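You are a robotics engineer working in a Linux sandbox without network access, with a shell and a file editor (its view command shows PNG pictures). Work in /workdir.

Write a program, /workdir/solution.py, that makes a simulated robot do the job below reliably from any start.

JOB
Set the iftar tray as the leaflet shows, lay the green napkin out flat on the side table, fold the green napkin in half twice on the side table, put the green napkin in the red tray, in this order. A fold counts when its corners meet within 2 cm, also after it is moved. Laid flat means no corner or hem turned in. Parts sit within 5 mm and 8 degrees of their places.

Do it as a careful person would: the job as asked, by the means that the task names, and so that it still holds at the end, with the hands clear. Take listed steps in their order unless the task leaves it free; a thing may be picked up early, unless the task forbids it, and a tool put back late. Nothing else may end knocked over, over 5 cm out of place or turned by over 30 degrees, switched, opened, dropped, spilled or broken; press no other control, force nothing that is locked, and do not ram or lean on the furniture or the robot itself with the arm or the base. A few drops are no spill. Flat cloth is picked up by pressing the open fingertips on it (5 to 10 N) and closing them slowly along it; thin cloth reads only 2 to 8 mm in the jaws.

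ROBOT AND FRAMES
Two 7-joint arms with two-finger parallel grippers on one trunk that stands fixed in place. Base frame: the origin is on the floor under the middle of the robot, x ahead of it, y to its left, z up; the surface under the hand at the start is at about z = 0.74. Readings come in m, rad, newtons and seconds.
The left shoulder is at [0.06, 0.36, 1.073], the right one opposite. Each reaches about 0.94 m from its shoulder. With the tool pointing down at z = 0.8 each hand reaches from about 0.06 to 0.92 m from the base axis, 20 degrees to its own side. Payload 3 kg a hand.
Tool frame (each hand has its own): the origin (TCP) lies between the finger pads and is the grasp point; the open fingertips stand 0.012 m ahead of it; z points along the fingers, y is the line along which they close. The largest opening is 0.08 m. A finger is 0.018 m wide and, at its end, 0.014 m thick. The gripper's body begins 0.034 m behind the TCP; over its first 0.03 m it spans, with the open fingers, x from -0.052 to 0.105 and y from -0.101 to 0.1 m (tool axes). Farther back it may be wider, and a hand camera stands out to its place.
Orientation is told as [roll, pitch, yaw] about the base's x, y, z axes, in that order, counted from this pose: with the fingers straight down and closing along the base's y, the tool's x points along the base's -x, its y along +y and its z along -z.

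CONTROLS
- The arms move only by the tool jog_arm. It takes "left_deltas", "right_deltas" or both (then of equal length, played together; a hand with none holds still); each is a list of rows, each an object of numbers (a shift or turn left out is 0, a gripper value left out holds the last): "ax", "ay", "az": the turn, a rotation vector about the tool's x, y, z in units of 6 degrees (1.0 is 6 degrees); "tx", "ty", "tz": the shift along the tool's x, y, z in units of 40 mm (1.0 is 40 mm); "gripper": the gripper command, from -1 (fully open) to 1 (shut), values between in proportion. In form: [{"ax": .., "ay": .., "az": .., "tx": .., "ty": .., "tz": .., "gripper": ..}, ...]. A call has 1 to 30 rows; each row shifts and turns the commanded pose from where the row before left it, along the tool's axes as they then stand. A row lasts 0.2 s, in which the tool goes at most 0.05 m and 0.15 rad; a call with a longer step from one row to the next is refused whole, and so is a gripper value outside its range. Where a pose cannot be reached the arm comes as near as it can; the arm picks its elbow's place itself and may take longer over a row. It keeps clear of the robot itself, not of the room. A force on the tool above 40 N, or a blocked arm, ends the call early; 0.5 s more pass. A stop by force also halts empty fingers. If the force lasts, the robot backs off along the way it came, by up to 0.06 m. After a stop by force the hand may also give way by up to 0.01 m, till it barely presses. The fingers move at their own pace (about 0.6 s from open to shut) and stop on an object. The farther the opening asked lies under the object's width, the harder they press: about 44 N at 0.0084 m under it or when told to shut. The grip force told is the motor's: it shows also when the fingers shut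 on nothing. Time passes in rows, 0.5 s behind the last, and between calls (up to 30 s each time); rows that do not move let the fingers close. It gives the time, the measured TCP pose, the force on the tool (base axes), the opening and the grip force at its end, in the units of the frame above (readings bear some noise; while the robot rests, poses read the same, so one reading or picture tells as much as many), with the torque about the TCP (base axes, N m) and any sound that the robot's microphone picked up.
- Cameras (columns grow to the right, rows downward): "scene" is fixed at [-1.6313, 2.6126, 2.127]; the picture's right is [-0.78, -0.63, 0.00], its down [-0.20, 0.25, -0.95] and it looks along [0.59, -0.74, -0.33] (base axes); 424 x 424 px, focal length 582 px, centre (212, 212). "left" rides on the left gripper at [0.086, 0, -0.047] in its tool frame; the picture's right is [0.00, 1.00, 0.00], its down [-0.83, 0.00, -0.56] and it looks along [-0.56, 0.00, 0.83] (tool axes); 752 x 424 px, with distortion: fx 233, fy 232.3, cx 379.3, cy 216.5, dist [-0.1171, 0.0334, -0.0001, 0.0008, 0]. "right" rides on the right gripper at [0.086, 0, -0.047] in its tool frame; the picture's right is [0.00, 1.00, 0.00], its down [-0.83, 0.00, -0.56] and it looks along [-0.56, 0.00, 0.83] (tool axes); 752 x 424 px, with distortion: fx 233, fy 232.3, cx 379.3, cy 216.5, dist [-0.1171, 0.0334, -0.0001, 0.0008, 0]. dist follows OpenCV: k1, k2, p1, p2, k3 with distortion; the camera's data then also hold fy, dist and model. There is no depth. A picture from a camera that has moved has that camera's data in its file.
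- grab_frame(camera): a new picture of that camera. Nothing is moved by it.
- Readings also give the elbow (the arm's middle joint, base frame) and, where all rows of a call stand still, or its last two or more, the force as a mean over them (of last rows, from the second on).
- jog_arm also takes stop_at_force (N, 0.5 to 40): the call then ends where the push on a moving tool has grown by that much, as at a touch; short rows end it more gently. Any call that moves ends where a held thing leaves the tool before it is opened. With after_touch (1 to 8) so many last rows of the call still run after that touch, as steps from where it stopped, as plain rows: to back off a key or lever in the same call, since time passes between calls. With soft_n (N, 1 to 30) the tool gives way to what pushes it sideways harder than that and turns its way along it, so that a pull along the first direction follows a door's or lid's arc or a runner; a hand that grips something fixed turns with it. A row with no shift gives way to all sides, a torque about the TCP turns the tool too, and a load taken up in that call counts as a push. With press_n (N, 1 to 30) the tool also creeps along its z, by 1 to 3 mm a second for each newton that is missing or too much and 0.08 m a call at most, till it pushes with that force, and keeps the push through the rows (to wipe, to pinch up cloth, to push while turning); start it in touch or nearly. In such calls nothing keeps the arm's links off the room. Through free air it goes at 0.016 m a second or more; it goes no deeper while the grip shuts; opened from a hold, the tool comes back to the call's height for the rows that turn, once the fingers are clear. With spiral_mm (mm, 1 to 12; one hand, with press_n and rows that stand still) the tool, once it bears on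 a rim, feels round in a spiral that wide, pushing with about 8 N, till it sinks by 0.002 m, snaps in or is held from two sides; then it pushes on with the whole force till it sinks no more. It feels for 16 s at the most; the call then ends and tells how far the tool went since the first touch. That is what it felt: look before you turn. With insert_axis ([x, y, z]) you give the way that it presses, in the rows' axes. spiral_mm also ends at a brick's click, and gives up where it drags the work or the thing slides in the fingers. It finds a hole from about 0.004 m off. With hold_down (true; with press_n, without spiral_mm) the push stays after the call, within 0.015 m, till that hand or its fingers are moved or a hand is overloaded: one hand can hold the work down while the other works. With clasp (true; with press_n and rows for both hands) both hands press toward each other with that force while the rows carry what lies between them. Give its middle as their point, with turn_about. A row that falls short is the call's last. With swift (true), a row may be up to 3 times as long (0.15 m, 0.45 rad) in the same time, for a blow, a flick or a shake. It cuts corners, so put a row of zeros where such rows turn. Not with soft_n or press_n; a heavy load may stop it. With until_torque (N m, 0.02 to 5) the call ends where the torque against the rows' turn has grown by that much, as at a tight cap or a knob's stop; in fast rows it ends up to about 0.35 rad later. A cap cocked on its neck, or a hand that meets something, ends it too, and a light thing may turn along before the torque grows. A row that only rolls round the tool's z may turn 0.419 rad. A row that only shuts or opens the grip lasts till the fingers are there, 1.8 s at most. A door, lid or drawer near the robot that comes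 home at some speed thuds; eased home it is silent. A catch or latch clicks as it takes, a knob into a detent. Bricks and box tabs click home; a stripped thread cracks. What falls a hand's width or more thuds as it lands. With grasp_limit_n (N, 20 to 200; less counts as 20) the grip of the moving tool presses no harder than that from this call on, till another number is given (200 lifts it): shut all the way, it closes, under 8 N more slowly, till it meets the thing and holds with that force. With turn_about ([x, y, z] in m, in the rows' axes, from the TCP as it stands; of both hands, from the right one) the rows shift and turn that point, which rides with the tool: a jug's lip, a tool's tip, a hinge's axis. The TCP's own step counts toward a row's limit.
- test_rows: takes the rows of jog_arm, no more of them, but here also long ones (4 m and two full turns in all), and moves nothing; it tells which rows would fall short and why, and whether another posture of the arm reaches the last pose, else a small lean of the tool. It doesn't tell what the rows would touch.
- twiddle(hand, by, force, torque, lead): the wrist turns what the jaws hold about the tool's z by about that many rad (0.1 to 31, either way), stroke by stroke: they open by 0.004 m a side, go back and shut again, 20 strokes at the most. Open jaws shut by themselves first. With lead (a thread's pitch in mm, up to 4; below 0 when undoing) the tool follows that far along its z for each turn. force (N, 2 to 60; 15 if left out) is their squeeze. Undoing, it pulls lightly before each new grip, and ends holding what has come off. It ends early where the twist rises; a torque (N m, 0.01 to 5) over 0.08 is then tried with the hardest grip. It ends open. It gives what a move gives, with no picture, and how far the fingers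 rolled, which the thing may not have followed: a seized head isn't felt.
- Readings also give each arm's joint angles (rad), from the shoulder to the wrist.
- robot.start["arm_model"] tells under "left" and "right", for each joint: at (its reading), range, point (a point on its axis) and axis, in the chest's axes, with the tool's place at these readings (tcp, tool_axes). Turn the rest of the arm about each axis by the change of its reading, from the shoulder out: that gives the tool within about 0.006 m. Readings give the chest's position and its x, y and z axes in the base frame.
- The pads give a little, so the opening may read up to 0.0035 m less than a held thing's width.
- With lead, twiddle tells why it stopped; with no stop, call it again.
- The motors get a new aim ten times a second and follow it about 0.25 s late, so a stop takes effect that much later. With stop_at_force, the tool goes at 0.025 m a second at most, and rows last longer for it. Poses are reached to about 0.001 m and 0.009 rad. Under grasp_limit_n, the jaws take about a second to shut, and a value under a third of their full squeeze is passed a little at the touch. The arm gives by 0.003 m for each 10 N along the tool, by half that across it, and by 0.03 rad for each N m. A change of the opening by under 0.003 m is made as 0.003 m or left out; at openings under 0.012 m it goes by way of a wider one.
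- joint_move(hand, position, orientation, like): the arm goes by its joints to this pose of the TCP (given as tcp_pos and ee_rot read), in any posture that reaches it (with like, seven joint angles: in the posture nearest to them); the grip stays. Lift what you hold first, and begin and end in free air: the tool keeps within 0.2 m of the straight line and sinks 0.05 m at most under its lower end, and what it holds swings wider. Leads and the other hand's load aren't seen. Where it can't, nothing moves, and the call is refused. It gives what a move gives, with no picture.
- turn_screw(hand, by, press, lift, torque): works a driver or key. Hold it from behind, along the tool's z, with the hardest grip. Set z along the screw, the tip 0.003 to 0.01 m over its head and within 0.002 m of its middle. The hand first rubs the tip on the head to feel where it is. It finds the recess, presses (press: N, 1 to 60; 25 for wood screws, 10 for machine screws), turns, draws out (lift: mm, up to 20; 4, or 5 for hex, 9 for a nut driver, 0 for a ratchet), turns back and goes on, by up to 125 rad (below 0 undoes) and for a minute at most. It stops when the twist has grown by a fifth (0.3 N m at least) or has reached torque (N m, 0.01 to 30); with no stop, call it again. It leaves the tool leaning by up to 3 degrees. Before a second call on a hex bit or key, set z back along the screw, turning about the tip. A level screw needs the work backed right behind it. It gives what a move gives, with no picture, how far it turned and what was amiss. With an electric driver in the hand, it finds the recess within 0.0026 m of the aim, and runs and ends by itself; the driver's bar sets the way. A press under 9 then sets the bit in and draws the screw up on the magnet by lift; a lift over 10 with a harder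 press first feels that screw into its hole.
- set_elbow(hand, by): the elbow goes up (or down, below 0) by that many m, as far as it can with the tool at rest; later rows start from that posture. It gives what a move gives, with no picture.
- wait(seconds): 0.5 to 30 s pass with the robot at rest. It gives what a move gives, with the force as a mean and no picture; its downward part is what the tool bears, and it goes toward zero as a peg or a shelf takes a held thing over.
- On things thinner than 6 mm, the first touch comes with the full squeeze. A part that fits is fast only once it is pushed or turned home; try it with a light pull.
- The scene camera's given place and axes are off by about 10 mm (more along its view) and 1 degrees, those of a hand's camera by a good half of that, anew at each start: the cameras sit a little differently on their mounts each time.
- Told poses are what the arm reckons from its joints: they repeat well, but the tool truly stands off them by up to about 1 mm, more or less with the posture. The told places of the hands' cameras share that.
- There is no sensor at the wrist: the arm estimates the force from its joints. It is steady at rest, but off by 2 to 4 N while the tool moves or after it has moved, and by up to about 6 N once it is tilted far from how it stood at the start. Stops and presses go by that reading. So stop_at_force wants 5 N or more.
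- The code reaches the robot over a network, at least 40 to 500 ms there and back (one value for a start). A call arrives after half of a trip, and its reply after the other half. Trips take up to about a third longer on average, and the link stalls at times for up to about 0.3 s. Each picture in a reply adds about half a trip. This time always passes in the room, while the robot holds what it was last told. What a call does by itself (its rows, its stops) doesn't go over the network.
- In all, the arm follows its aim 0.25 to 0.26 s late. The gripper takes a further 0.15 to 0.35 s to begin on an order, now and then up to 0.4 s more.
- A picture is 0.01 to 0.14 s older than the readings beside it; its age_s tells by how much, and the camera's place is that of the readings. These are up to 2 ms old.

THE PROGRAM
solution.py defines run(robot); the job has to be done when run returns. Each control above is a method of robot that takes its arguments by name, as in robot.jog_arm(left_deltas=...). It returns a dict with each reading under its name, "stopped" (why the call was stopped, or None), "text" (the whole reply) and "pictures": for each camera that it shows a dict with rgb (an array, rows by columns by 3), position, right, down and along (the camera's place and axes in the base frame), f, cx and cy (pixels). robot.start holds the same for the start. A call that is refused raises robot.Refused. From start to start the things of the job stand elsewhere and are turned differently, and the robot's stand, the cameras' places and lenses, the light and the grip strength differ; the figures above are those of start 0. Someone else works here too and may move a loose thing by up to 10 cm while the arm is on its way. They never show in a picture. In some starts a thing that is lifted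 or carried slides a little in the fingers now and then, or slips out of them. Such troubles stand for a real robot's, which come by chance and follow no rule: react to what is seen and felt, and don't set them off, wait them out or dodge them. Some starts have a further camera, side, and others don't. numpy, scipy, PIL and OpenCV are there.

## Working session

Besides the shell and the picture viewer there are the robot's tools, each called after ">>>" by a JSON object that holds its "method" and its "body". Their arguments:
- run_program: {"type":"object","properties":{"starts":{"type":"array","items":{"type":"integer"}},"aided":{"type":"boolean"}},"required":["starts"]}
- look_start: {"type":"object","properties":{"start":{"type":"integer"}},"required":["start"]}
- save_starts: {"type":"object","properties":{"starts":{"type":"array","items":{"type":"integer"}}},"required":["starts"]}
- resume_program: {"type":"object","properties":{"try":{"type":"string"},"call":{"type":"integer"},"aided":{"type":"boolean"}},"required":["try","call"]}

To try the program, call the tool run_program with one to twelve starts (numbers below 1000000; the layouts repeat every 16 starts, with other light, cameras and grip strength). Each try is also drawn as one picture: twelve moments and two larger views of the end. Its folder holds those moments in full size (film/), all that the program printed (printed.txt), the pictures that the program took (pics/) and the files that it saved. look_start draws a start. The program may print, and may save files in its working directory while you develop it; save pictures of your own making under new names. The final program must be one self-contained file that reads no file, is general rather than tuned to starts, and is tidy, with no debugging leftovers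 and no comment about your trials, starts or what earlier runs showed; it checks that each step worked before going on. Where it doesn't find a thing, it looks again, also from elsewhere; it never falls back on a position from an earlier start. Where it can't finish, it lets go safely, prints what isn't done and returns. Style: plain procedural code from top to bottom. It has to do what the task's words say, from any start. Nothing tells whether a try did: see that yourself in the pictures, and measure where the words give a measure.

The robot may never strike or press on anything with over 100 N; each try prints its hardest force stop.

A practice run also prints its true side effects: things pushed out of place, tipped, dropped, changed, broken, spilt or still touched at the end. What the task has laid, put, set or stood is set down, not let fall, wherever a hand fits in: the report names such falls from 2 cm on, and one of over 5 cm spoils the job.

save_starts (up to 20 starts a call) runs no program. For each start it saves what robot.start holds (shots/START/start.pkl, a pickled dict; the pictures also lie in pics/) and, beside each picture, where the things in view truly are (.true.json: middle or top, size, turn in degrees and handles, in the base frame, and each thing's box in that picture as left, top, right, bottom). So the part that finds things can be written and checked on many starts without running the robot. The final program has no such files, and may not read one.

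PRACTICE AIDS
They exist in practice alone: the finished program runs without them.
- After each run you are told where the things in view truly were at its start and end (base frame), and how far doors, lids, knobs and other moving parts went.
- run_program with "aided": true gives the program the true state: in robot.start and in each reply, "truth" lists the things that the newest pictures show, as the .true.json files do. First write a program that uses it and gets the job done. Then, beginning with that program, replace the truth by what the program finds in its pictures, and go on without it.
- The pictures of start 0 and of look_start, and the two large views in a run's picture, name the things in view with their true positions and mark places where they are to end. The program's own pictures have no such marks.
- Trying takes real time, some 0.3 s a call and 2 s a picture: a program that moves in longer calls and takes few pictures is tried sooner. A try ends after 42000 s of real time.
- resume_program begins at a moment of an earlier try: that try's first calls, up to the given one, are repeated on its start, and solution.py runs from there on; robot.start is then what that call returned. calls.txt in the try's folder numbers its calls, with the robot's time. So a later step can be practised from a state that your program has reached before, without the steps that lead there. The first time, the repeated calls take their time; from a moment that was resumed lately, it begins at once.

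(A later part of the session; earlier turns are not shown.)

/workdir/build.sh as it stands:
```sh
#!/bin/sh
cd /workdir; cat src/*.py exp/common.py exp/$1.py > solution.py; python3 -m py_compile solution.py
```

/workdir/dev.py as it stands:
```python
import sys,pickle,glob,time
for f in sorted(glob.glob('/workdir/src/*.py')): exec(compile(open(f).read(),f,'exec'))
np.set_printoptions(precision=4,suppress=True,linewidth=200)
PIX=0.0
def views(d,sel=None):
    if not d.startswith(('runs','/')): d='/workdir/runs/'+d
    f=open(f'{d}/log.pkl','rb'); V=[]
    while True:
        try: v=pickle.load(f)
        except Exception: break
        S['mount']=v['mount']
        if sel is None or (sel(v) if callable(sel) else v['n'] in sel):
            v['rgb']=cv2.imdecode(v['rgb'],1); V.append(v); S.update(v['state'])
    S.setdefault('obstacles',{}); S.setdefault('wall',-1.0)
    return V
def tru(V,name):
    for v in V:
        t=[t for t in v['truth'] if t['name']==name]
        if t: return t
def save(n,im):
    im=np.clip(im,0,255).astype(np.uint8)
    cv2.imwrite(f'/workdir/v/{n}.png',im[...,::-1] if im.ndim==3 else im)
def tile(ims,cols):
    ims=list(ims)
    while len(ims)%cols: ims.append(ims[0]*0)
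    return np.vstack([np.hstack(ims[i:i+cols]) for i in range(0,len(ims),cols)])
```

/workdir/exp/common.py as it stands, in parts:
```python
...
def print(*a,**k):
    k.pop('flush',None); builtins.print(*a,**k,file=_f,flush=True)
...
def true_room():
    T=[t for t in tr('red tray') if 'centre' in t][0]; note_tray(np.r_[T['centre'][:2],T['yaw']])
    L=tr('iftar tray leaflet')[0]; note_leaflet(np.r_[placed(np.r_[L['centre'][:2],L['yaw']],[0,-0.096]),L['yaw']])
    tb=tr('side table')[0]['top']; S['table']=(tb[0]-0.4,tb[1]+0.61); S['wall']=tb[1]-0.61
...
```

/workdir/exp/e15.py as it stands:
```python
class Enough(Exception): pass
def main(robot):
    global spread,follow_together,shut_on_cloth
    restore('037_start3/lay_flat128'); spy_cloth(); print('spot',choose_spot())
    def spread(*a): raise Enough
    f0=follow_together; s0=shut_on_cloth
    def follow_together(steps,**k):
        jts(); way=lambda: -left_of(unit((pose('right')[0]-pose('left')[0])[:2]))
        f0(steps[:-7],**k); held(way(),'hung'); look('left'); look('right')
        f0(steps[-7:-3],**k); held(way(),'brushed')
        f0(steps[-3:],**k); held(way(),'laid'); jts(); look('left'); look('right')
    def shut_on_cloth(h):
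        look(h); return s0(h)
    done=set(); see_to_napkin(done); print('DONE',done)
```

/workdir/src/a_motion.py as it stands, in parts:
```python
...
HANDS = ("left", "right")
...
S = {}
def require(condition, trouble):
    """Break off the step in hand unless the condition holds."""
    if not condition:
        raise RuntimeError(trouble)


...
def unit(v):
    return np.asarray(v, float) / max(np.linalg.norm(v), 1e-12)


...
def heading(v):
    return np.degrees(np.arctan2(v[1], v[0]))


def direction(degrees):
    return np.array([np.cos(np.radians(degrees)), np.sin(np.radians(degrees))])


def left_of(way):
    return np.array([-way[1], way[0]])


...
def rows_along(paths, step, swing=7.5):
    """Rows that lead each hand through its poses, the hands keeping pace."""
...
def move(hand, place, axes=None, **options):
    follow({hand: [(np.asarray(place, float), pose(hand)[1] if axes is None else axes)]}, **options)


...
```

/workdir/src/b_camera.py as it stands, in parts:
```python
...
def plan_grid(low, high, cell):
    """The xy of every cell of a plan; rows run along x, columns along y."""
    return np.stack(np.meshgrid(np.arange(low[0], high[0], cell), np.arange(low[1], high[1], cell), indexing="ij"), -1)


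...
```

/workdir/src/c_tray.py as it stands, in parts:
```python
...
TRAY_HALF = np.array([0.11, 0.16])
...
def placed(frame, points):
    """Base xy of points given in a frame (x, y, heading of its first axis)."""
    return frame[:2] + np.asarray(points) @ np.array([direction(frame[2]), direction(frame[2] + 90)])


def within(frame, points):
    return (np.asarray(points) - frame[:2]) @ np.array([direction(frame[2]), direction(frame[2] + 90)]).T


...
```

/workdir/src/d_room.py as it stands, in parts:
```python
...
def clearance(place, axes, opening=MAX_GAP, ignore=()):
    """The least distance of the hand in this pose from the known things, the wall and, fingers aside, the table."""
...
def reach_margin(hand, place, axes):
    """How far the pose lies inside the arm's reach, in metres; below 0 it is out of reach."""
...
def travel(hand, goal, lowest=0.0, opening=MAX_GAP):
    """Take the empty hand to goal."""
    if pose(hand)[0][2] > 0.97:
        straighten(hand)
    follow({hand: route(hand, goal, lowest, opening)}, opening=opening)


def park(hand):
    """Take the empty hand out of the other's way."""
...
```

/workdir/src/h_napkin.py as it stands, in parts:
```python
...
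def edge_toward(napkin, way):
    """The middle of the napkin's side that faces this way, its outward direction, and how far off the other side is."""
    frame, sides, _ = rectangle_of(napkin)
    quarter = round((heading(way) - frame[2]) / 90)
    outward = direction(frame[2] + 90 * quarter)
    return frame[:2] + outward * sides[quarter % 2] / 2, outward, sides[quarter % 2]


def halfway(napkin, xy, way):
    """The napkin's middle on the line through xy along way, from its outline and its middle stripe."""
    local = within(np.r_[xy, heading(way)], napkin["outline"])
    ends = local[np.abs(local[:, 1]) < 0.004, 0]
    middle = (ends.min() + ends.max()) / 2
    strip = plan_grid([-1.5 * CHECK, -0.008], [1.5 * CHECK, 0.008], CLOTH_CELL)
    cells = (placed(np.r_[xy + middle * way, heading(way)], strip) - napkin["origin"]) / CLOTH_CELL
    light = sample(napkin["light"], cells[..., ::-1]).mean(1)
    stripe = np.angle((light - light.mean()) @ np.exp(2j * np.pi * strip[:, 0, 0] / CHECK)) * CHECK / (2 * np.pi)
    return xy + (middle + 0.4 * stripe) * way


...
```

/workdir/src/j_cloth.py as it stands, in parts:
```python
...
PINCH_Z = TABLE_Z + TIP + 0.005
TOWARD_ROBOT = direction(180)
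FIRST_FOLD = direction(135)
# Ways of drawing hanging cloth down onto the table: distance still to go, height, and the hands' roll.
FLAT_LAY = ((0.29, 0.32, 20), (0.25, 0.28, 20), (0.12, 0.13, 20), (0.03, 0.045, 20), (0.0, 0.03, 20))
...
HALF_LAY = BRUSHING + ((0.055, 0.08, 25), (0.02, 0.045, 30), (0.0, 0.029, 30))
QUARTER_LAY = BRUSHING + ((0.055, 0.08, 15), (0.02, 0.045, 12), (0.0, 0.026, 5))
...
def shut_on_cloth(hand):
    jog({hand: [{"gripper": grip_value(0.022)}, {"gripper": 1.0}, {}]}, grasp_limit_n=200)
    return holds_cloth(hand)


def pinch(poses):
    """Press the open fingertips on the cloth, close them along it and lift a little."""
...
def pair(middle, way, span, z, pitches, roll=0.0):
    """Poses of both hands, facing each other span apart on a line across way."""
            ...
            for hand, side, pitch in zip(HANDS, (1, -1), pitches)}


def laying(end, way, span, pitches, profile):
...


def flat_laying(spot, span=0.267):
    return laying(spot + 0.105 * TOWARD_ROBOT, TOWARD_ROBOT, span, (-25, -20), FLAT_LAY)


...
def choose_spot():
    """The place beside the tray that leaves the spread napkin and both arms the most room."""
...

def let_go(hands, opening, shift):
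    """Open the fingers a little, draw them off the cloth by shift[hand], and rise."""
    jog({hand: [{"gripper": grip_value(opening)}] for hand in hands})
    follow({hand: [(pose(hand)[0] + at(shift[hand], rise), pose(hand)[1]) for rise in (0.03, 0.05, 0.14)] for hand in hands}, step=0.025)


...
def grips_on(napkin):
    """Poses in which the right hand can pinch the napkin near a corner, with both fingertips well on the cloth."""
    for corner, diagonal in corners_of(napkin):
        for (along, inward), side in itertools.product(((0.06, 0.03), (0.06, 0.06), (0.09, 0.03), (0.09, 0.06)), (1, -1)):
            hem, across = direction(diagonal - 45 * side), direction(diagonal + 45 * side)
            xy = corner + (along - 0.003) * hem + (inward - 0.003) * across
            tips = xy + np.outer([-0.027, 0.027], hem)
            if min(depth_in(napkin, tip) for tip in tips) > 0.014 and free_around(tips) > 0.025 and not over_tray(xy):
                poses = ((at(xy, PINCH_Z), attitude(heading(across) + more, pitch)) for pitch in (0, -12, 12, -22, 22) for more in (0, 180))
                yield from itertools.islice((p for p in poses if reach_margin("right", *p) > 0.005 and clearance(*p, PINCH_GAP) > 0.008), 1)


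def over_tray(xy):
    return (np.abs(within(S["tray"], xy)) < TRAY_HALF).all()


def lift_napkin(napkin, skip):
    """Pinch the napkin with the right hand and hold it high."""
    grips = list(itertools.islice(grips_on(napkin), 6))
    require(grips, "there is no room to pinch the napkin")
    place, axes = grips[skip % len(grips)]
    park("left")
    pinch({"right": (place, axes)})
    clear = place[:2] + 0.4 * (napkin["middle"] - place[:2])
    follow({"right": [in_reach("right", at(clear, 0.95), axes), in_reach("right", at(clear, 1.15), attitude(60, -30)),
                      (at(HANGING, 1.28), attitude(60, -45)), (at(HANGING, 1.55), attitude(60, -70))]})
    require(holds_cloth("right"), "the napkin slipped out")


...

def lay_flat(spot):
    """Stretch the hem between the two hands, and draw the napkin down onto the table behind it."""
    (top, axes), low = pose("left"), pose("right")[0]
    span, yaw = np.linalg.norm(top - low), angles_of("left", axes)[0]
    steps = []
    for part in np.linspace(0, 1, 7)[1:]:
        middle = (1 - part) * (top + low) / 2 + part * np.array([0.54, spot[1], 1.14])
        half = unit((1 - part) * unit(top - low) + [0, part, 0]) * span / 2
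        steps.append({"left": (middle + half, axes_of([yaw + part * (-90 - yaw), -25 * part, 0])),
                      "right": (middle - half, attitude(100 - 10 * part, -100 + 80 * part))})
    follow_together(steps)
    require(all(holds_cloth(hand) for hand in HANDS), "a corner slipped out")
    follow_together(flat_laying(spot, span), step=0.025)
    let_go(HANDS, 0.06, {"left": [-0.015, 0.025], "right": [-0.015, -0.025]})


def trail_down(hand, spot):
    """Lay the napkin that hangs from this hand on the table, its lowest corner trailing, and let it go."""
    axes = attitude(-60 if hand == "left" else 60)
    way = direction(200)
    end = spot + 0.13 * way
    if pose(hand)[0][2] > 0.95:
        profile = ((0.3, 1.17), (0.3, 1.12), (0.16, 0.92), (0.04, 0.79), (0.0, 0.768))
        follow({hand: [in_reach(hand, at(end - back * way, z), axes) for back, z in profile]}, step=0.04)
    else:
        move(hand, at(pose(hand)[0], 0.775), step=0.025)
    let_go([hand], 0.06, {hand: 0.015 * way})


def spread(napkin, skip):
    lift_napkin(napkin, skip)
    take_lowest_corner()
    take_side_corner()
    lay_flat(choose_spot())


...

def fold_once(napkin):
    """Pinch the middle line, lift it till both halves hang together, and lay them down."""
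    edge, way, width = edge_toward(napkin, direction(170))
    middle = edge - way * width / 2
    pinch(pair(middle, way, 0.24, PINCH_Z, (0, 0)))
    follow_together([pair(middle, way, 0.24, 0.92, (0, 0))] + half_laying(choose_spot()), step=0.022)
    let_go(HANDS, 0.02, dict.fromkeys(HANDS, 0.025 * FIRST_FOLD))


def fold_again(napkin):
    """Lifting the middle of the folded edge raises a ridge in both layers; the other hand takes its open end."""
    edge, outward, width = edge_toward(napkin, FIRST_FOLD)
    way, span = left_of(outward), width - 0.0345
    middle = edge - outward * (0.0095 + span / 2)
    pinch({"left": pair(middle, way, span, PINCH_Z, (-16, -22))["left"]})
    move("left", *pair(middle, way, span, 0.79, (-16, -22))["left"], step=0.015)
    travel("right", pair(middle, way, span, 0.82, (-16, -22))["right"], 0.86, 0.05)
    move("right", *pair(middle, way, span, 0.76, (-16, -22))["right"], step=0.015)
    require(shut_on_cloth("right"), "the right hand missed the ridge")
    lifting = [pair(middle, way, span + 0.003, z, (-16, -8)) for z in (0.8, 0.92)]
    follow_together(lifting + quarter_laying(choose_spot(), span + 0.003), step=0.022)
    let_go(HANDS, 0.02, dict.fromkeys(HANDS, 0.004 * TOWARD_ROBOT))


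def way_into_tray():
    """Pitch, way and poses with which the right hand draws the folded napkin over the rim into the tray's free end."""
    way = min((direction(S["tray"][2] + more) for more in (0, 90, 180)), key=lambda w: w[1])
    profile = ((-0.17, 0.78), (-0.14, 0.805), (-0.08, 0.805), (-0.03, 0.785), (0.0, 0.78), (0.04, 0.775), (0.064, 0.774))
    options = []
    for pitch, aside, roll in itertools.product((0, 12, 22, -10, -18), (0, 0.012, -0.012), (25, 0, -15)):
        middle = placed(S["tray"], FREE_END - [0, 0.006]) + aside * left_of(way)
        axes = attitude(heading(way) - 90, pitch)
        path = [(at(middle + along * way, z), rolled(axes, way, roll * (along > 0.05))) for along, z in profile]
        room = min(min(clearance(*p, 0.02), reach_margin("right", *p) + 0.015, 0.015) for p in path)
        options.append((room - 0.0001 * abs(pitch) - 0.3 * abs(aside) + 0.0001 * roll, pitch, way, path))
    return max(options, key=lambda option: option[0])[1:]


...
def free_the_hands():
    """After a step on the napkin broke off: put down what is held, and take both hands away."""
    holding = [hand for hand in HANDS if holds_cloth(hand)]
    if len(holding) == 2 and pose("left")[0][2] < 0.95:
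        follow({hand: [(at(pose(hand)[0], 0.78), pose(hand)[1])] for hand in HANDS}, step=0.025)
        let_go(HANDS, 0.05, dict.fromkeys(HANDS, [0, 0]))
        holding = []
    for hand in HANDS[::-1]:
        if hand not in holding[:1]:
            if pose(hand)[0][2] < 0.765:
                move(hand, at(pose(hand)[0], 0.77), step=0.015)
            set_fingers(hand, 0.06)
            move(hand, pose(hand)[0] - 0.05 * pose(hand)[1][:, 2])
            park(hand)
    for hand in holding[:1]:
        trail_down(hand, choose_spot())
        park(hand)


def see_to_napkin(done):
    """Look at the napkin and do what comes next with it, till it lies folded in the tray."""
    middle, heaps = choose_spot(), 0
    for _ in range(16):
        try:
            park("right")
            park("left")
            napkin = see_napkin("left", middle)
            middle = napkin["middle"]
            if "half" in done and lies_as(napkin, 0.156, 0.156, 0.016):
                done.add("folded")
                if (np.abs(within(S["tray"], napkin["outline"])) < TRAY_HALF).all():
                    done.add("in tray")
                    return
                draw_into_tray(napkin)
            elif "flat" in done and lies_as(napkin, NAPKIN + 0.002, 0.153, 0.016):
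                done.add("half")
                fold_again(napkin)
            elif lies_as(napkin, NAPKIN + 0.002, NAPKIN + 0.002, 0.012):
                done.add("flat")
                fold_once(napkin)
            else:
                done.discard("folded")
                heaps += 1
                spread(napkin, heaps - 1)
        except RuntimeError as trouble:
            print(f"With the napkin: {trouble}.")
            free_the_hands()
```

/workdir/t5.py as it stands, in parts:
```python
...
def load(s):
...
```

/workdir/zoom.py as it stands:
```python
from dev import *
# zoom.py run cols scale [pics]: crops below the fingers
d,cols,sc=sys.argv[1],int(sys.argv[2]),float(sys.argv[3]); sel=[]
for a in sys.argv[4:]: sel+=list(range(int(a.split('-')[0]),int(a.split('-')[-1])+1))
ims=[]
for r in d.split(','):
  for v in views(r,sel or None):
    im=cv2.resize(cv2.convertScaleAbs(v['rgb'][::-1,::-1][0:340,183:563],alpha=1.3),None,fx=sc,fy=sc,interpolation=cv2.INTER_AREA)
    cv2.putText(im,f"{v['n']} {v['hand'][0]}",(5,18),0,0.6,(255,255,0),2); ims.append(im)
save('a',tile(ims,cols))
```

```bash
cd /workdir && python3 - <<'E'
p='src/h_napkin.py'; s=open(p).read()
s=s.replace('0.4 * stripe','0.6 * stripe'); open(p,'w').write(s)
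p='src/j_cloth.py'; s=open(p).read()
s=s.replace("FIRST_FOLD = direction(135)\n","")
a=s.index('def flat_laying'); b=s.index('def let_go')
s=s[:a]+'''def flat_laying(end, span=0.267):
    return laying(end, TOWARD_ROBOT, span, (-25, -20), FLAT_LAY)


def fold_way(xy):
    """The first fold is laid aslant of the line of sight from the robot, so that both arms get at the second."""
    return direction(135 + heading(xy))


def half_laying(end):
    return laying(end, fold_way(end), 0.24, (0, 0), HALF_LAY)


def quarter_laying(end, span=0.124):
    return laying(end, TOWARD_ROBOT, span, (-16, -8), QUARTER_LAY)


def free_around(points):
    """How far these places on the table keep from its edges and from what stands on it."""
    front, left = S["table"]
    taken = np.vstack([S["obstacles"][name][::5, :2] for name in ("tray", "leaflet")])
    return min(points[:, 0].min() - front, left - points[:, 1].max(), np.linalg.norm(points[:, None] - taken, axis=2).min())


def best_end(plan, length, width):
    """Where beside the tray a lay that sweeps this length and width should end, to leave cloth and arms the most room.

    plan(end) gives the way of the lay, and the poses that it and the next step take."""
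    swept = np.array(list(itertools.product(np.linspace(-length, 0, 7), np.linspace(-width / 2, width / 2, 7))))

    def room(end):
        way, steps = plan(end)
        reach = min(reach_margin(hand, *poses[hand]) for poses in steps for hand in HANDS)
        return min(free_around(placed(np.r_[end, heading(way)], swept)), reach + 0.01, 0.04) + 0.1 * reach

    return max(plan_grid([0.25, S["tray"][1] + 0.2], [0.58, S["tray"][1] + 0.46], 0.0125).reshape(-1, 2), key=room)


def flat_end():
    return best_end(lambda end: (TOWARD_ROBOT, flat_laying(end)[::4]), 0.3, 0.32)


def half_end():
    def plan(end):
        way = fold_way(end)
        return way, half_laying(end)[::7] + [pair(end - 0.07 * way, left_of(way), 0.12, z, (-16, -22)) for z in (0.76, 0.9)]
    return best_end(plan, 0.23, 0.31)


def quarter_end():
    return best_end(lambda end: (TOWARD_ROBOT, quarter_laying(end)[::7]), 0.23, 0.24)


'''+s[b:]
s=s.replace('def lay_flat(spot):','def lay_flat(end):').replace('np.array([0.54, spot[1], 1.14])','np.array([0.54, end[1], 1.14])').replace('flat_laying(spot, span)','flat_laying(end, span)')
s=s.replace('lay_flat(choose_spot())','lay_flat(flat_end())').replace('half_laying(choose_spot())','half_laying(half_end())').replace('quarter_laying(choose_spot(),','quarter_laying(quarter_end(),')
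s=s.replace('''def trail_down(hand, spot):''','''def trail_down(hand):''').replace('''    end = spot + 0.13 * way
''','''    end = flat_end() - [0, 0.04]
''').replace('trail_down(hand, choose_spot())','trail_down(hand)')
s=s.replace('middle, heaps = choose_spot(), 0','middle, heaps = flat_end() + [0.13, -0.05], 0')
a=s.index('def fold_once'); b=s.index('def way_into_tray')
s=s[:a]+'''def fold_line(napkin, ends, way):
    """Middle, way and span for a pair of hands on the napkin's middle line, the left hand near ends[0]."""
    left, right = (halfway(napkin, xy, way) for xy in ends)
    return (left + right) / 2, left_of(unit(left - right)), np.linalg.norm(left - right)


def fold_once(napkin):
    """Pinch the middle line, lift it till both halves hang together, and lay them down."""
    edge, way, width = edge_toward(napkin, TOWARD_ROBOT)
    middle, way, span = fold_line(napkin, edge - way * width / 2 + np.outer([-0.12, 0.12], left_of(way)), way)
    end = half_end()
    pinch(pair(middle, way, span, PINCH_Z, (0, 0)))
    follow_together([pair(middle, way, span, 0.92, (0, 0))] + half_laying(end), step=0.022)
    let_go(HANDS, 0.02, dict.fromkeys(HANDS, 0.025 * fold_way(end)))


def fold_again(napkin):
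    """Lifting the middle of the folded edge raises a ridge in both layers; the other hand takes its open end."""
    edge, outward, width = edge_toward(napkin, fold_way(napkin["middle"]))
    middle, way, _ = fold_line(napkin, edge - np.outer([0.025, width - 0.025], outward), left_of(outward))
    middle, span, end = middle + 0.00775 * outward, width - 0.0345, quarter_end()
    pinch({"left": pair(middle, way, span, PINCH_Z, (-16, -22))["left"]})
    move("left", *pair(middle, way, span, 0.79, (-16, -22))["left"], step=0.015)
    travel("right", pair(middle, way, span, 0.82, (-16, -22))["right"], 0.86, 0.05)
    move("right", *pair(middle, way, span, 0.758, (-16, -22))["right"], step=0.015)
    require(shut_on_cloth("right"), "the right hand missed the ridge")
    lifting = [pair(middle, way, span + 0.003, z, (-16, -8)) for z in (0.8, 0.92)]
    follow_together(lifting + quarter_laying(end, span + 0.003), step=0.022)
    let_go(HANDS, 0.02, dict.fromkeys(HANDS, 0.004 * TOWARD_ROBOT))


'''+s[b:]
open(p,'w').write(s)
E
cat > t11.py <<'E'
from dev import *
for s in (0,1,2,3,4,6,7,8,9,10,11,14):
    S.update(pickle.load(open(f'runs/037_start{s}/cal.pkl','rb'))); t=time.time(); out=[]
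    for e,f,L,W in ((flat_end(),flat_laying,.3,.32),(half_end(),half_laying,.23,.31),(quarter_end(),quarter_laying,.23,.24)):
        st=f(e); way=fold_way(e) if f is half_laying else TOWARD_ROBOT
        swept = np.array(list(itertools.product(np.linspace(-L, 0, 7), np.linspace(-W / 2, W / 2, 7))))
        out.append(f"{e.round(3)} room {free_around(placed(np.r_[e,heading(way)],swept)):.3f} reach {min(reach_margin(h,*p[h]) for p in st for h in HANDS):.3f} clear {min(clearance(*p[h],0.01) for p in st[:3] for h in HANDS):.3f}")
    print(s,*out,round(time.time()-t,1),sep=' | ')
E
python3 t11.py; sed -i "s/; print('spot',choose_spot())//" exp/e15.py; ./build.sh e15
```

```text
0 | [0.425 0.078] room 0.043 reach 0.046 clear 0.100 | [0.438 0.153] room 0.045 reach 0.082 clear 0.100 | [0.425 0.028] room 0.040 reach 0.113 clear 0.097 | 3.1
1 | [0.463 0.155] room 0.030 reach 0.065 clear 0.098 | [0.438 0.142] room 0.040 reach 0.086 clear 0.100 | [0.425 0.042] room 0.040 reach 0.106 clear 0.063 | 3.2
2 | [0.4   0.054] room 0.043 reach 0.034 clear 0.100 | [0.388 0.117] room 0.036 reach 0.054 clear 0.100 | [0.425 0.017] room 0.040 reach 0.118 clear 0.084 | 3.1
3 | [0.4   0.306] room 0.045 reach 0.037 clear 0.098 | [0.425 0.218] room 0.009 reach 0.050 clear 0.064 | [0.388 0.243] room 0.039 reach 0.016 clear 0.060 | 3.2
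4 | [0.488 0.144] room 0.032 reach 0.049 clear 0.072 | [0.438 0.156] room 0.044 reach 0.080 clear 0.100 | [0.425 0.056] room 0.045 reach 0.099 clear 0.056 | 3.2
6 | [0.425 0.249] room 0.036 reach 0.041 clear 0.097 | [0.413 0.099] room 0.008 reach 0.084 clear 0.030 | [0.4   0.211] room 0.047 reach 0.030 clear 0.100 | 3.2
7 | [0.438 0.232] room 0.053 reach 0.048 clear 0.100 | [0.413 0.219] room 0.024 reach 0.039 clear 0.100 | [0.413 0.157] room 0.042 reach 0.052 clear 0.100 | 3.1
8 | [0.45  0.134] room 0.039 reach 0.056 clear 0.100 | [0.413 0.172] room 0.026 reach 0.052 clear 0.100 | [0.425 0.11 ] room 0.048 reach 0.077 clear 0.100 | 2.6
9 | [0.288 0.422] room 0.062 reach 0.032 clear 0.100 | [0.4   0.247] room 0.004 reach 0.023 clear 0.088 | [0.375 0.297] room 0.011 reach 0.000 clear 0.080 | 3.1
10 | [0.375 0.339] room 0.046 reach 0.034 clear 0.100 | [0.45  0.164] room 0.007 reach 0.089 clear -0.010 | [0.4   0.227] room 0.033 reach 0.028 clear 0.047 | 3.1
11 | [0.45 0.2 ] room 0.035 reach 0.055 clear 0.084 | [0.425 0.212] room 0.035 reach 0.051 clear 0.072 | [0.413 0.125] room 0.040 reach 0.061 clear 0.051 | 3.3
14 | [0.45  0.205] room 0.044 reach 0.054 clear 0.070 | [0.413 0.217] room 0.036 reach 0.039 clear 0.063 | [0.413 0.167] room 0.049 reach 0.049 clear 0.076 | 3.3
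```

>>> {"method": "resume_program", "body": {"try": "037_start3", "call": 137, "aided": true}}

```text
start 3: the program ran to its end; ended at 324 s after 90 calls; force stops 0; side effects: none; picture: runs/040_start3/film.png
truly, at the start (base frame, m): red tray middle [0.422, -0.032, 0.748], turned 81.0 degrees; steel coaster middle [0.473, -0.321, 0.758], turned -86.0 degrees; tea glass middle [0.585, -0.429, 0.784], turned 171.0 degrees; glass cover middle [0.567, -0.225, 0.766], turned -114.0 degrees; date bowl middle [0.366, -0.252, 0.762], turned -86.0 degrees; date middle [0.482, -0.234, 0.759], turned -19.0 degrees; green napkin middle [0.476, 0.158, 0.759], its own corners [[0.447, 0.129, 0.741], [0.393, 0.172, 0.756], [0.443, 0.205, 0.754], [0.563, 0.099, 0.743]], 27% lying open; side table top [0.625, -0.065, 0.74], turned -90.0 degrees; red tray top [0.476, -0.041, 0.744], turned 81.0 degrees; iftar tray leaflet middle [0.801, -0.1, 0.873], turned -79.0 degrees; wooden board middle [0.446, -0.281, 0.745], turned -86.0 degrees
truly, at the end (base frame, m): red tray middle [0.422, -0.032, 0.748], turned 81.0 degrees; steel coaster middle [0.473, -0.321, 0.758], turned -86.0 degrees; tea glass middle [0.585, -0.429, 0.784], turned 171.0 degrees; glass cover middle [0.567, -0.225, 0.766], turned -114.0 degrees; date bowl middle [0.366, -0.252, 0.762], turned -86.0 degrees; date middle [0.265, -0.238, 0.749], turned -84.0 degrees; date middle [0.482, -0.234, 0.759], turned -19.0 degrees; date middle [0.272, -0.334, 0.749], turned -85.0 degrees; green napkin middle [0.445, 0.229, 0.743], its own corners [[0.499, 0.142, 0.741], [0.525, 0.157, 0.741], [0.522, 0.16, 0.741], [0.503, 0.156, 0.741]], 29% lying open; side table top [0.625, -0.065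, 0.74], turned -90.0 degrees; red tray top [0.476, -0.041, 0.744], turned 81.0 degrees; wooden board middle [0.446, -0.281, 0.745], turned -86.0 degrees
```

```bash
cd /workdir; grep -v '\[pic' runs/040_start3/log.txt | cut -c1-200 ; python3 zoom.py 040_start3 5 0.8 1-15
```

```text
    elbow 1 [-0.0381, -0.5569, 1.3142] ['main', 'see_to_napkin', 'park', 'travel']
see_napkin call 10 t 187.6: left [0.53   0.2555] -> {..}
   area 0.976 True [0.529 0.307 1.685] [305. 302.] [14.  4. 10.  4.]
   napkin [[0.669, 0.462, 0.741], [0.366, 0.453, 0.741], [0.379, 0.153, 0.741], [0.683, 0.159, 0.741]] 0.98 0.748
   dist [300, 303, 303, 304, 423, 432]
pinch call 20 t 209.3: {..} -> None
    call 20 t 209.3 114 None [0.5181 0.4264 0.7743] [-87.   -0.2   0.2] F [-0.8  0.8  1.1] gap 0.0021 4.4
    call 20 t 209.3 114 None [0.5317 0.1864 0.771 ] [93.3 -0.2  0.3] F [ 2.  -0.4 -2.2] gap 0.0021 16.2
   joints  [-0.18  0.4   0.03  2.49 -0.03  0.26 -1.64] [ 1.17  1.   -0.4   1.39  0.46  0.85 -1.  ] [0.26 0.39 1.33] [ 0.21 -0.09  1.18]
   hung call 22 h 179 [[-20, -146, 30], [-15, -152, 29], [-3, 152, 29], [-8, 154, 32]] top 0.923 [0.0021, 0.0021]
   brushed call 26 h 110 [[-69, -147, 2], [-66, -154, 1], [-85, 140, 8], [-84, 144, 7]] top 0.853 [0.0021, 0.0021]
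   laid call 28 h 28 [[-142, -147, 2], [-140, -154, 1], [-142, 145, 7], [-141, 148, 6]] top 0.771 [0.0021, 0.0021]
   joints  [-1.5   1.04  1.03  2.61 -2.43  0.54 -0.31] [ 1.94  0.9  -0.82  2.17  0.28  0.31 -0.2 ] [0.15 0.65 1.2 ] [ 0.01 -0.08  1.23]
fold_once call 33 t 226.3: {..} -> None
see_napkin call 50 t 255.4: left [0.5305 0.3075] -> {..}
   area 0.521 True [ 0.486  0.194 73.826] [310. 162.] [11.  4. 15.  8.]
   napkin [[0.605, 0.314, 0.742], [0.605, 0.321, 0.741], [0.516, 0.035, 0.748], [0.514, 0.033, 0.747]] 0.51 0.762
   dist [3, 7, 292, 295, 299, 302]
pinch call 57 t 273.4: {..} -> None
    call 57 t 273.4 429 None [0.4173 0.2131 0.7752] [-17.   -4.8 -15.4] F [-1.6  0.6 -0.4] gap 0.0026 8.2
shut_on_cloth call 65 t 288.5: right -> True
    call 65 t 288.5 604 None [0.5396 0.1768 0.7591] [163.    6.6  21.2] F [-0.8  1.1  0.1] gap 0.0034 3.1
   joints  [-0.42  0.37  0.55  2.6  -1.94  0.15  1.71] [ 0.48  1.15  0.44  1.15 -0.08  1.09 -2.08] [0.24 0.39 1.34] [ 0.33 -0.18  1.14]
   hung call 67 h 179 [[-18, 104, 60], [-8, 88, 27], [-1, 87, 28], [4, 88, 44]] top 0.928 [0.0026, 0.0034]
   brushed call 71 h 110 [[-42, 105, 1], [-71, 93, 1], [-68, 89, 1], [-48, 91, 1]] top 0.857 [0.0026, 0.0034]
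   laid call 73 h 26 [[-112, 101, 1], [-138, 87, 1], [-134, 84, 1], [-116, 87, 1]] top 0.773 [0.0029, 0.0034]
   joints  [-1.56  0.99  1.04  2.74 -1.71  0.55 -0.55] [ 0.93  0.7   0.08  1.99 -0.17  0.3  -0.43] [0.13 0.65 1.21] [ 0.21 -0.14  1.26]
fold_again call 78 t 305.1: {..} -> None
see_napkin call 90 t 324.2: left [0.4878 0.1936] -> {..}
   area 0.279 True [ 0.443  0.227 -2.064] [170. 164.] [18. 10. 16. 21.]
   napkin [[0.499, 0.142, 0.741], [0.525, 0.157, 0.741], [0.522, 0.16, 0.741], [0.503, 0.156, 0.741]] 0.29 0.763
   dist [4, 14, 19, 22, 29, 30]
EXC Enough() [('main', 1486), ('see_to_napkin', 1385), ('spread', 1477)]
```

View /workdir/v/a.png

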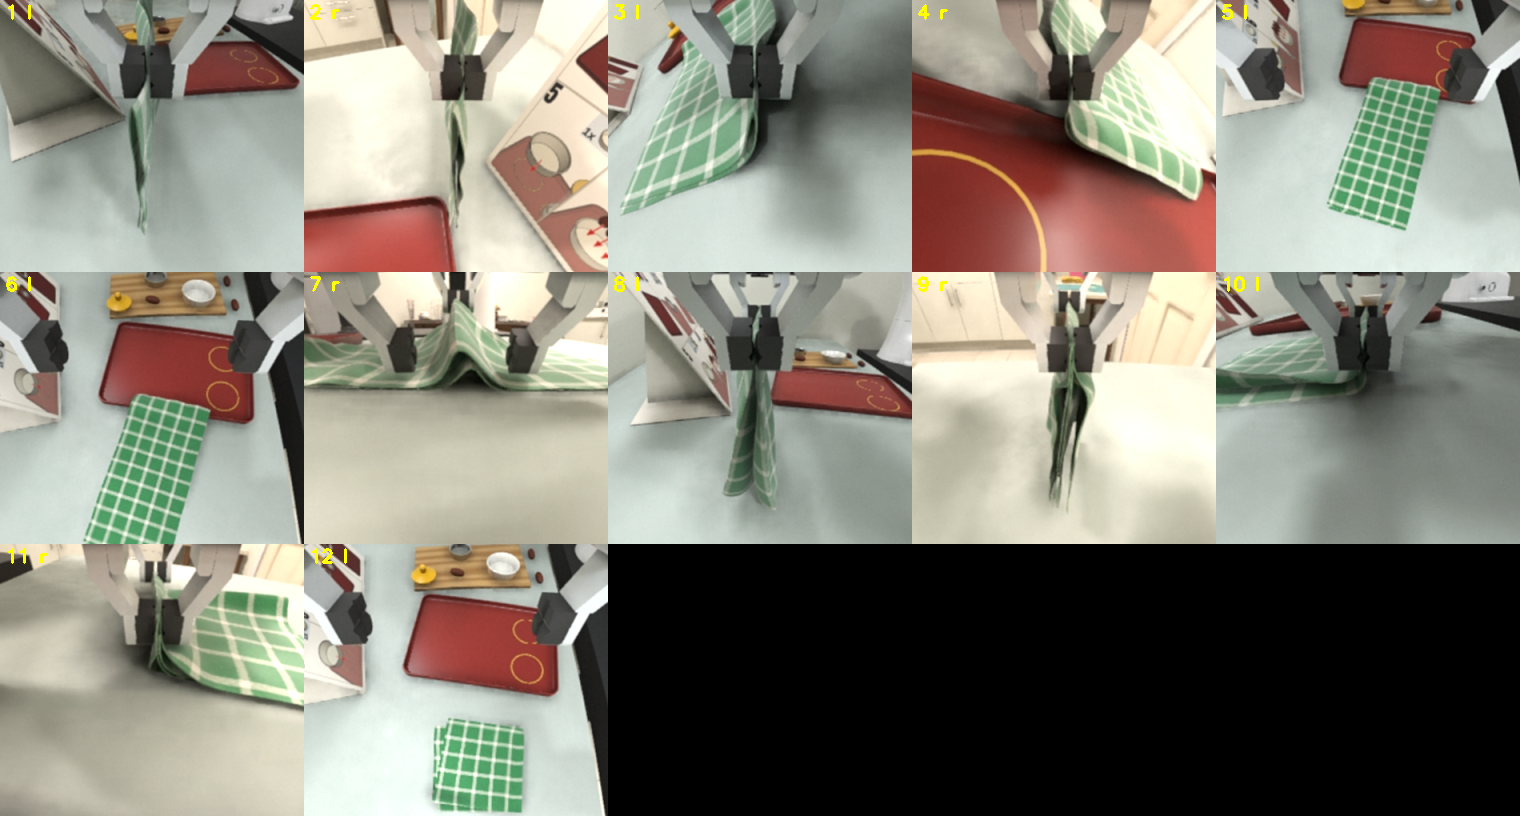

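```bash
cd /workdir
python3 - <<'E'
from dev import *
V={v['n']:v for v in views('040_start3',[7,9,11])}
f=lambda v,a,b,c,d:cv2.resize(v['rgb'][::-1,::-1][a:b,c:d],None,fx=2.5,fy=2.5,interpolation=cv2.INTER_CUBIC)
save('a',np.hstack([f(V[7],0,300,273,473),f(V[9],0,300,313,433),f(V[11],0,300,313,593)]))
E
```

```text
(no output)
```

View /workdir/v/a.png

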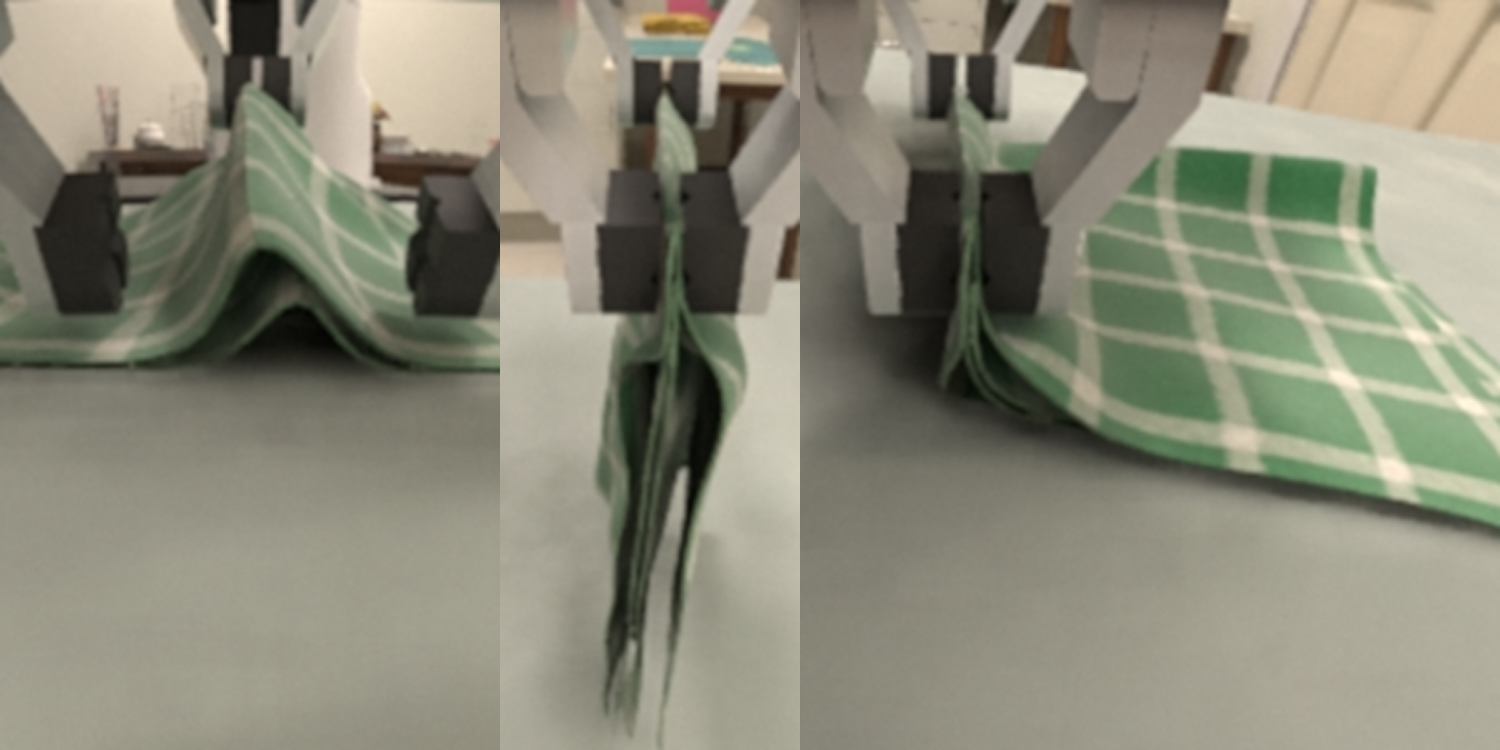

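```bash
cd /workdir && python3 - <<'E'
p='src/j_cloth.py'; s=open(p).read()
a=s.index('def free_around'); b=s.index('def best_end')
s=s[:a]+'''def free_around(points):
    """How far these places on the table keep from its edges, the tray and the leaflet."""
    front, left = S["table"]
    beyond = np.vstack([np.abs(within(S["tray"], points)) - TRAY_HALF, np.abs(within(S["leaflet"], points) - [0, 0.1]) - [0.215, 0.1]])
    apart = np.linalg.norm(np.maximum(beyond, 0), axis=1) + np.minimum(beyond.max(1), 0)
    return min(points[:, 0].min() - front, left - points[:, 1].max(), apart.min())


'''+s[b:]
s=s.replace(" and not over_tray(xy):",":")
a=s.index('def over_tray'); b=s.index('def lift_napkin'); s=s[:a]+s[b:]
s=s.replace("[pair(end - 0.07 * way, left_of(way), 0.12, z, (-16, -22)) for z in (0.76, 0.9)]","[pair(end - 0.07 * way, left_of(way), 0.12, z, (-16, -22)) for z in (0.76, 0.82)]")
open(p,'w').write(s)
E
python3 t11.py | cut -d'|' -f1,3,4
```

```text
0 | [0.438 0.153] room 0.045 reach 0.082 clear 0.100 | [0.425 0.028] room 0.039 reach 0.113 clear 0.097 
1 | [0.438 0.142] room 0.040 reach 0.086 clear 0.100 | [0.438 0.042] room 0.041 reach 0.103 clear 0.052 
2 | [0.388 0.117] room 0.036 reach 0.054 clear 0.100 | [0.425 0.017] room 0.040 reach 0.118 clear 0.084 
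3 | [0.388 0.256] room 0.003 reach 0.011 clear 0.069 | [0.388 0.243] room 0.038 reach 0.016 clear 0.060 
4 | [0.438 0.156] room 0.044 reach 0.080 clear 0.100 | [0.425 0.056] room 0.044 reach 0.099 clear 0.056 
6 | [0.388 0.236] room 0.009 reach 0.014 clear 0.095 | [0.4   0.211] room 0.043 reach 0.030 clear 0.100 
7 | [0.4   0.232] room 0.031 reach 0.025 clear 0.100 | [0.413 0.157] room 0.042 reach 0.052 clear 0.100 
8 | [0.413 0.172] room 0.026 reach 0.052 clear 0.100 | [0.425 0.11 ] room 0.046 reach 0.077 clear 0.100 
9 | [0.35 0.31] room -0.026 reach -0.021 clear 0.100 | [0.363 0.31 ] room 0.021 reach -0.003 clear 0.094 
10 | [0.388 0.264] room -0.000 reach 0.010 clear 0.083 | [0.4   0.227] room 0.032 reach 0.028 clear 0.047 
11 | [0.425 0.212] room 0.028 reach 0.051 clear 0.072 | [0.413 0.138] room 0.046 reach 0.057 clear 0.060 
14 | [0.413 0.217] room 0.034 reach 0.039 clear 0.063 | [0.413 0.167] room 0.049 reach 0.049 clear 0.076 
```

```bash
cd /workdir && cat > exp/e16.py <<'E'
def why(steps):
    paths={h:[p[h] for p in steps] for h in HANDS}
    for c in itertools.count(1):
        rows=rows_along(paths,0.045*c,7.5*c)
        if len(rows['left'])<=30: break
    t=S['robot'].r.test_rows(**{h+'_deltas':r for h,r in rows.items()})['text']
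    if 'every row' in t: return 'ok'
    return ('L' if 'left hand would' in t else '')+('R' if 'right hand would' in t else '')+('x' if 'other arm' in t else 'j' if 'at its end' in t else '?')
def main(robot):
    true_room(); park('left'); park('right')
    xs=(.42,.47,.52,.57)
    print('pick',xs)
    for y in (.1,.2,.28,.34):
        print(y,*[f'{w}: '+' '.join(why([pair(np.array([.5,y]),direction(180),.3,.95,(0,-16)),pair(np.array([x,y]),direction(w),.12,.76,(-22,-16))]).ljust(3) for x in xs) for w in (90,105,120,135)],sep=' | ')
    xs=(.38,.42,.46,.5)
    for roll in (10,30):
      print('end roll',roll,xs)
      for y in (.1,.2,.26,.32):
        print(y,*[f'{w}: '+' '.join(why([pair(np.array([.5,y]),direction(180),.3,.95,(0,-16)),pair(np.array([x,y]),direction(w),.24,.769,(0,-16),roll)]).ljust(3) for x in xs) for w in (180,195,210,225)],sep=' | ')
    xs=(.62,.66,.7,.74)
    print('start',xs)
    for y in (.26,.32,.38):
        print(y,*[f'{w}: '+' '.join((why([pair(np.array([.5,y]),direction(180),.3,.95,(0,-16)),P:=pair(np.array([x,y]),direction(w),.24,.89,(0,-16),25)])+f"{reach_margin('right',*P['right'])*100:+.0f}").ljust(6) for x in xs) for w in (180,195,210)],sep=' | ')
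E
./build.sh e16
```

```text
(no output)
```

>>> {"method": "run_program", "body": {"starts": [9], "aided": true}}

```text
start 9: the program ran to its end; ended at 32 s after 232 calls; force stops 0; side effects: none; picture: runs/041_start9/film.png
truly, at the start (base frame, m): red tray middle [0.464, 0.047, 0.748], turned -85.0 degrees; steel coaster middle [0.437, -0.306, 0.755], turned 102.0 degrees; tea glass middle [0.65, -0.343, 0.767], turned 63.0 degrees; glass cover middle [0.593, -0.177, 0.763], turned 58.0 degrees; date bowl middle [0.325, -0.202, 0.762], turned 91.0 degrees; date middle [0.484, -0.164, 0.759], turned -14.0 degrees; date middle [0.285, -0.126, 0.759], turned 85.0 degrees; date middle [0.296, -0.326, 0.749], turned -22.0 degrees; green napkin middle [0.424, 0.277, 0.756], its own corners [[0.399, 0.246, 0.741], [0.338, 0.263, 0.75], [0.368, 0.312, 0.744], [0.532, 0.223, 0.741]], 30% lying open; side table top [0.625, 0.035, 0.74], turned -90.0 degrees; red tray top [0.409, 0.043, 0.744], turned -85.0 degrees; wooden board middle [0.43, -0.21, 0.745], turned -90.0 degrees; iftar tray leaflet middle [0.795, -0.025, 0.873], turned -88.0 degrees
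truly, at the end (base frame, m): red tray middle [0.464, 0.047, 0.748], turned -85.0 degrees; steel coaster middle [0.437, -0.306, 0.755], turned 102.0 degrees; tea glass middle [0.65, -0.343, 0.767], turned 63.0 degrees; glass cover middle [0.593, -0.177, 0.763], turned 58.0 degrees; date bowl middle [0.325, -0.202, 0.762], turned 91.0 degrees; date middle [0.484, -0.164, 0.759], turned -14.0 degrees; date middle [0.285, -0.126, 0.759], turned 85.0 degrees; date middle [0.296, -0.326, 0.749], turned -22.0 degrees; green napkin middle [0.424, 0.277, 0.756], its own corners [[0.399, 0.246, 0.741], [0.338, 0.263, 0.75], [0.368, 0.312, 0.744], [0.532, 0.223, 0.741]], 30% lying open; side table top [0.625, 0.035, 0.74], turned -90.0 degrees; red tray top [0.409, 0.043, 0.744], turned -85.0 degrees; wooden board middle [0.43, -0.21, 0.745], turned -90.0 degrees
```

```bash
cd /workdir; cut -c1-200 runs/041_start9/log.txt
```

```text
pick (0.42, 0.47, 0.52, 0.57)
0.1 | 90: ok  ok  ok  ok  | 105: ok  ok  ok  ok  | 120: ok  ok  ok  ok  | 135: ok  ok  ok  ok 
0.2 | 90: ok  ok  ok  ok  | 105: ok  ok  ok  ok  | 120: ok  ok  ok  ok  | 135: ok  ok  ok  ok 
0.28 | 90: ok  ok  ok  ok  | 105: ok  ok  ok  ok  | 120: ok  ok  ok  ok  | 135: ok  ok  ok  ok 
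0.34 | 90: ok  ok  ok  R?  | 105: ok  ok  ok  ok  | 120: ok  ok  ok  ok  | 135: ok  ok  ok  ok 
end roll 10 (0.38, 0.42, 0.46, 0.5)
0.1 | 180: ok  ok  ok  ok  | 195: ok  ok  ok  ok  | 210: ok  ok  ok  ok  | 225: ok  ok  ok  ok 
0.2 | 180: ok  ok  ok  ok  | 195: ok  ok  ok  ok  | 210: ok  ok  ok  ok  | 225: ok  ok  ok  ok 
0.26 | 180: ok  ok  ok  ok  | 195: ok  ok  ok  ok  | 210: ok  ok  ok  ok  | 225: ok  ok  ok  ok 
0.32 | 180: ok  ok  ok  ok  | 195: ok  ok  ok  ok  | 210: ok  ok  ok  ok  | 225: ok  ok  ok  ok 
end roll 30 (0.38, 0.42, 0.46, 0.5)
0.1 | 180: ok  ok  ok  ok  | 195: ok  ok  ok  ok  | 210: ok  ok  ok  ok  | 225: ok  ok  ok  ok 
0.2 | 180: ok  ok  ok  ok  | 195: ok  ok  ok  ok  | 210: ok  ok  ok  ok  | 225: ok  ok  ok  ok 
0.26 | 180: ok  ok  ok  ok  | 195: ok  ok  ok  ok  | 210: ok  ok  ok  ok  | 225: ok  ok  ok  ok 
0.32 | 180: ok  ok  ok  ok  | 195: ok  ok  ok  ok  | 210: ok  ok  ok  ok  | 225: ok  ok  ok  ok 
start (0.62, 0.66, 0.7, 0.74)
0.26 | 180: ok+13  ok+10  ok+6   ok+3   | 195: ok+10  ok+7   ok+4   ok+0   | 210: ok+6   ok+3   ok-0   R?-4  
0.32 | 180: ok+8   ok+5   ok+3   ok-0   | 195: ok+6   ok+3   ok-0   R?-3   | 210: ok+2   ok-1   R?-4   R?-7  
0.38 | 180: ok+4   ok+1   ok-2   R?-4   | 195: ok+2   ok-1   R?-4   R?-7   | 210: ok-2   R?-4   R?-7   R?-11 
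```

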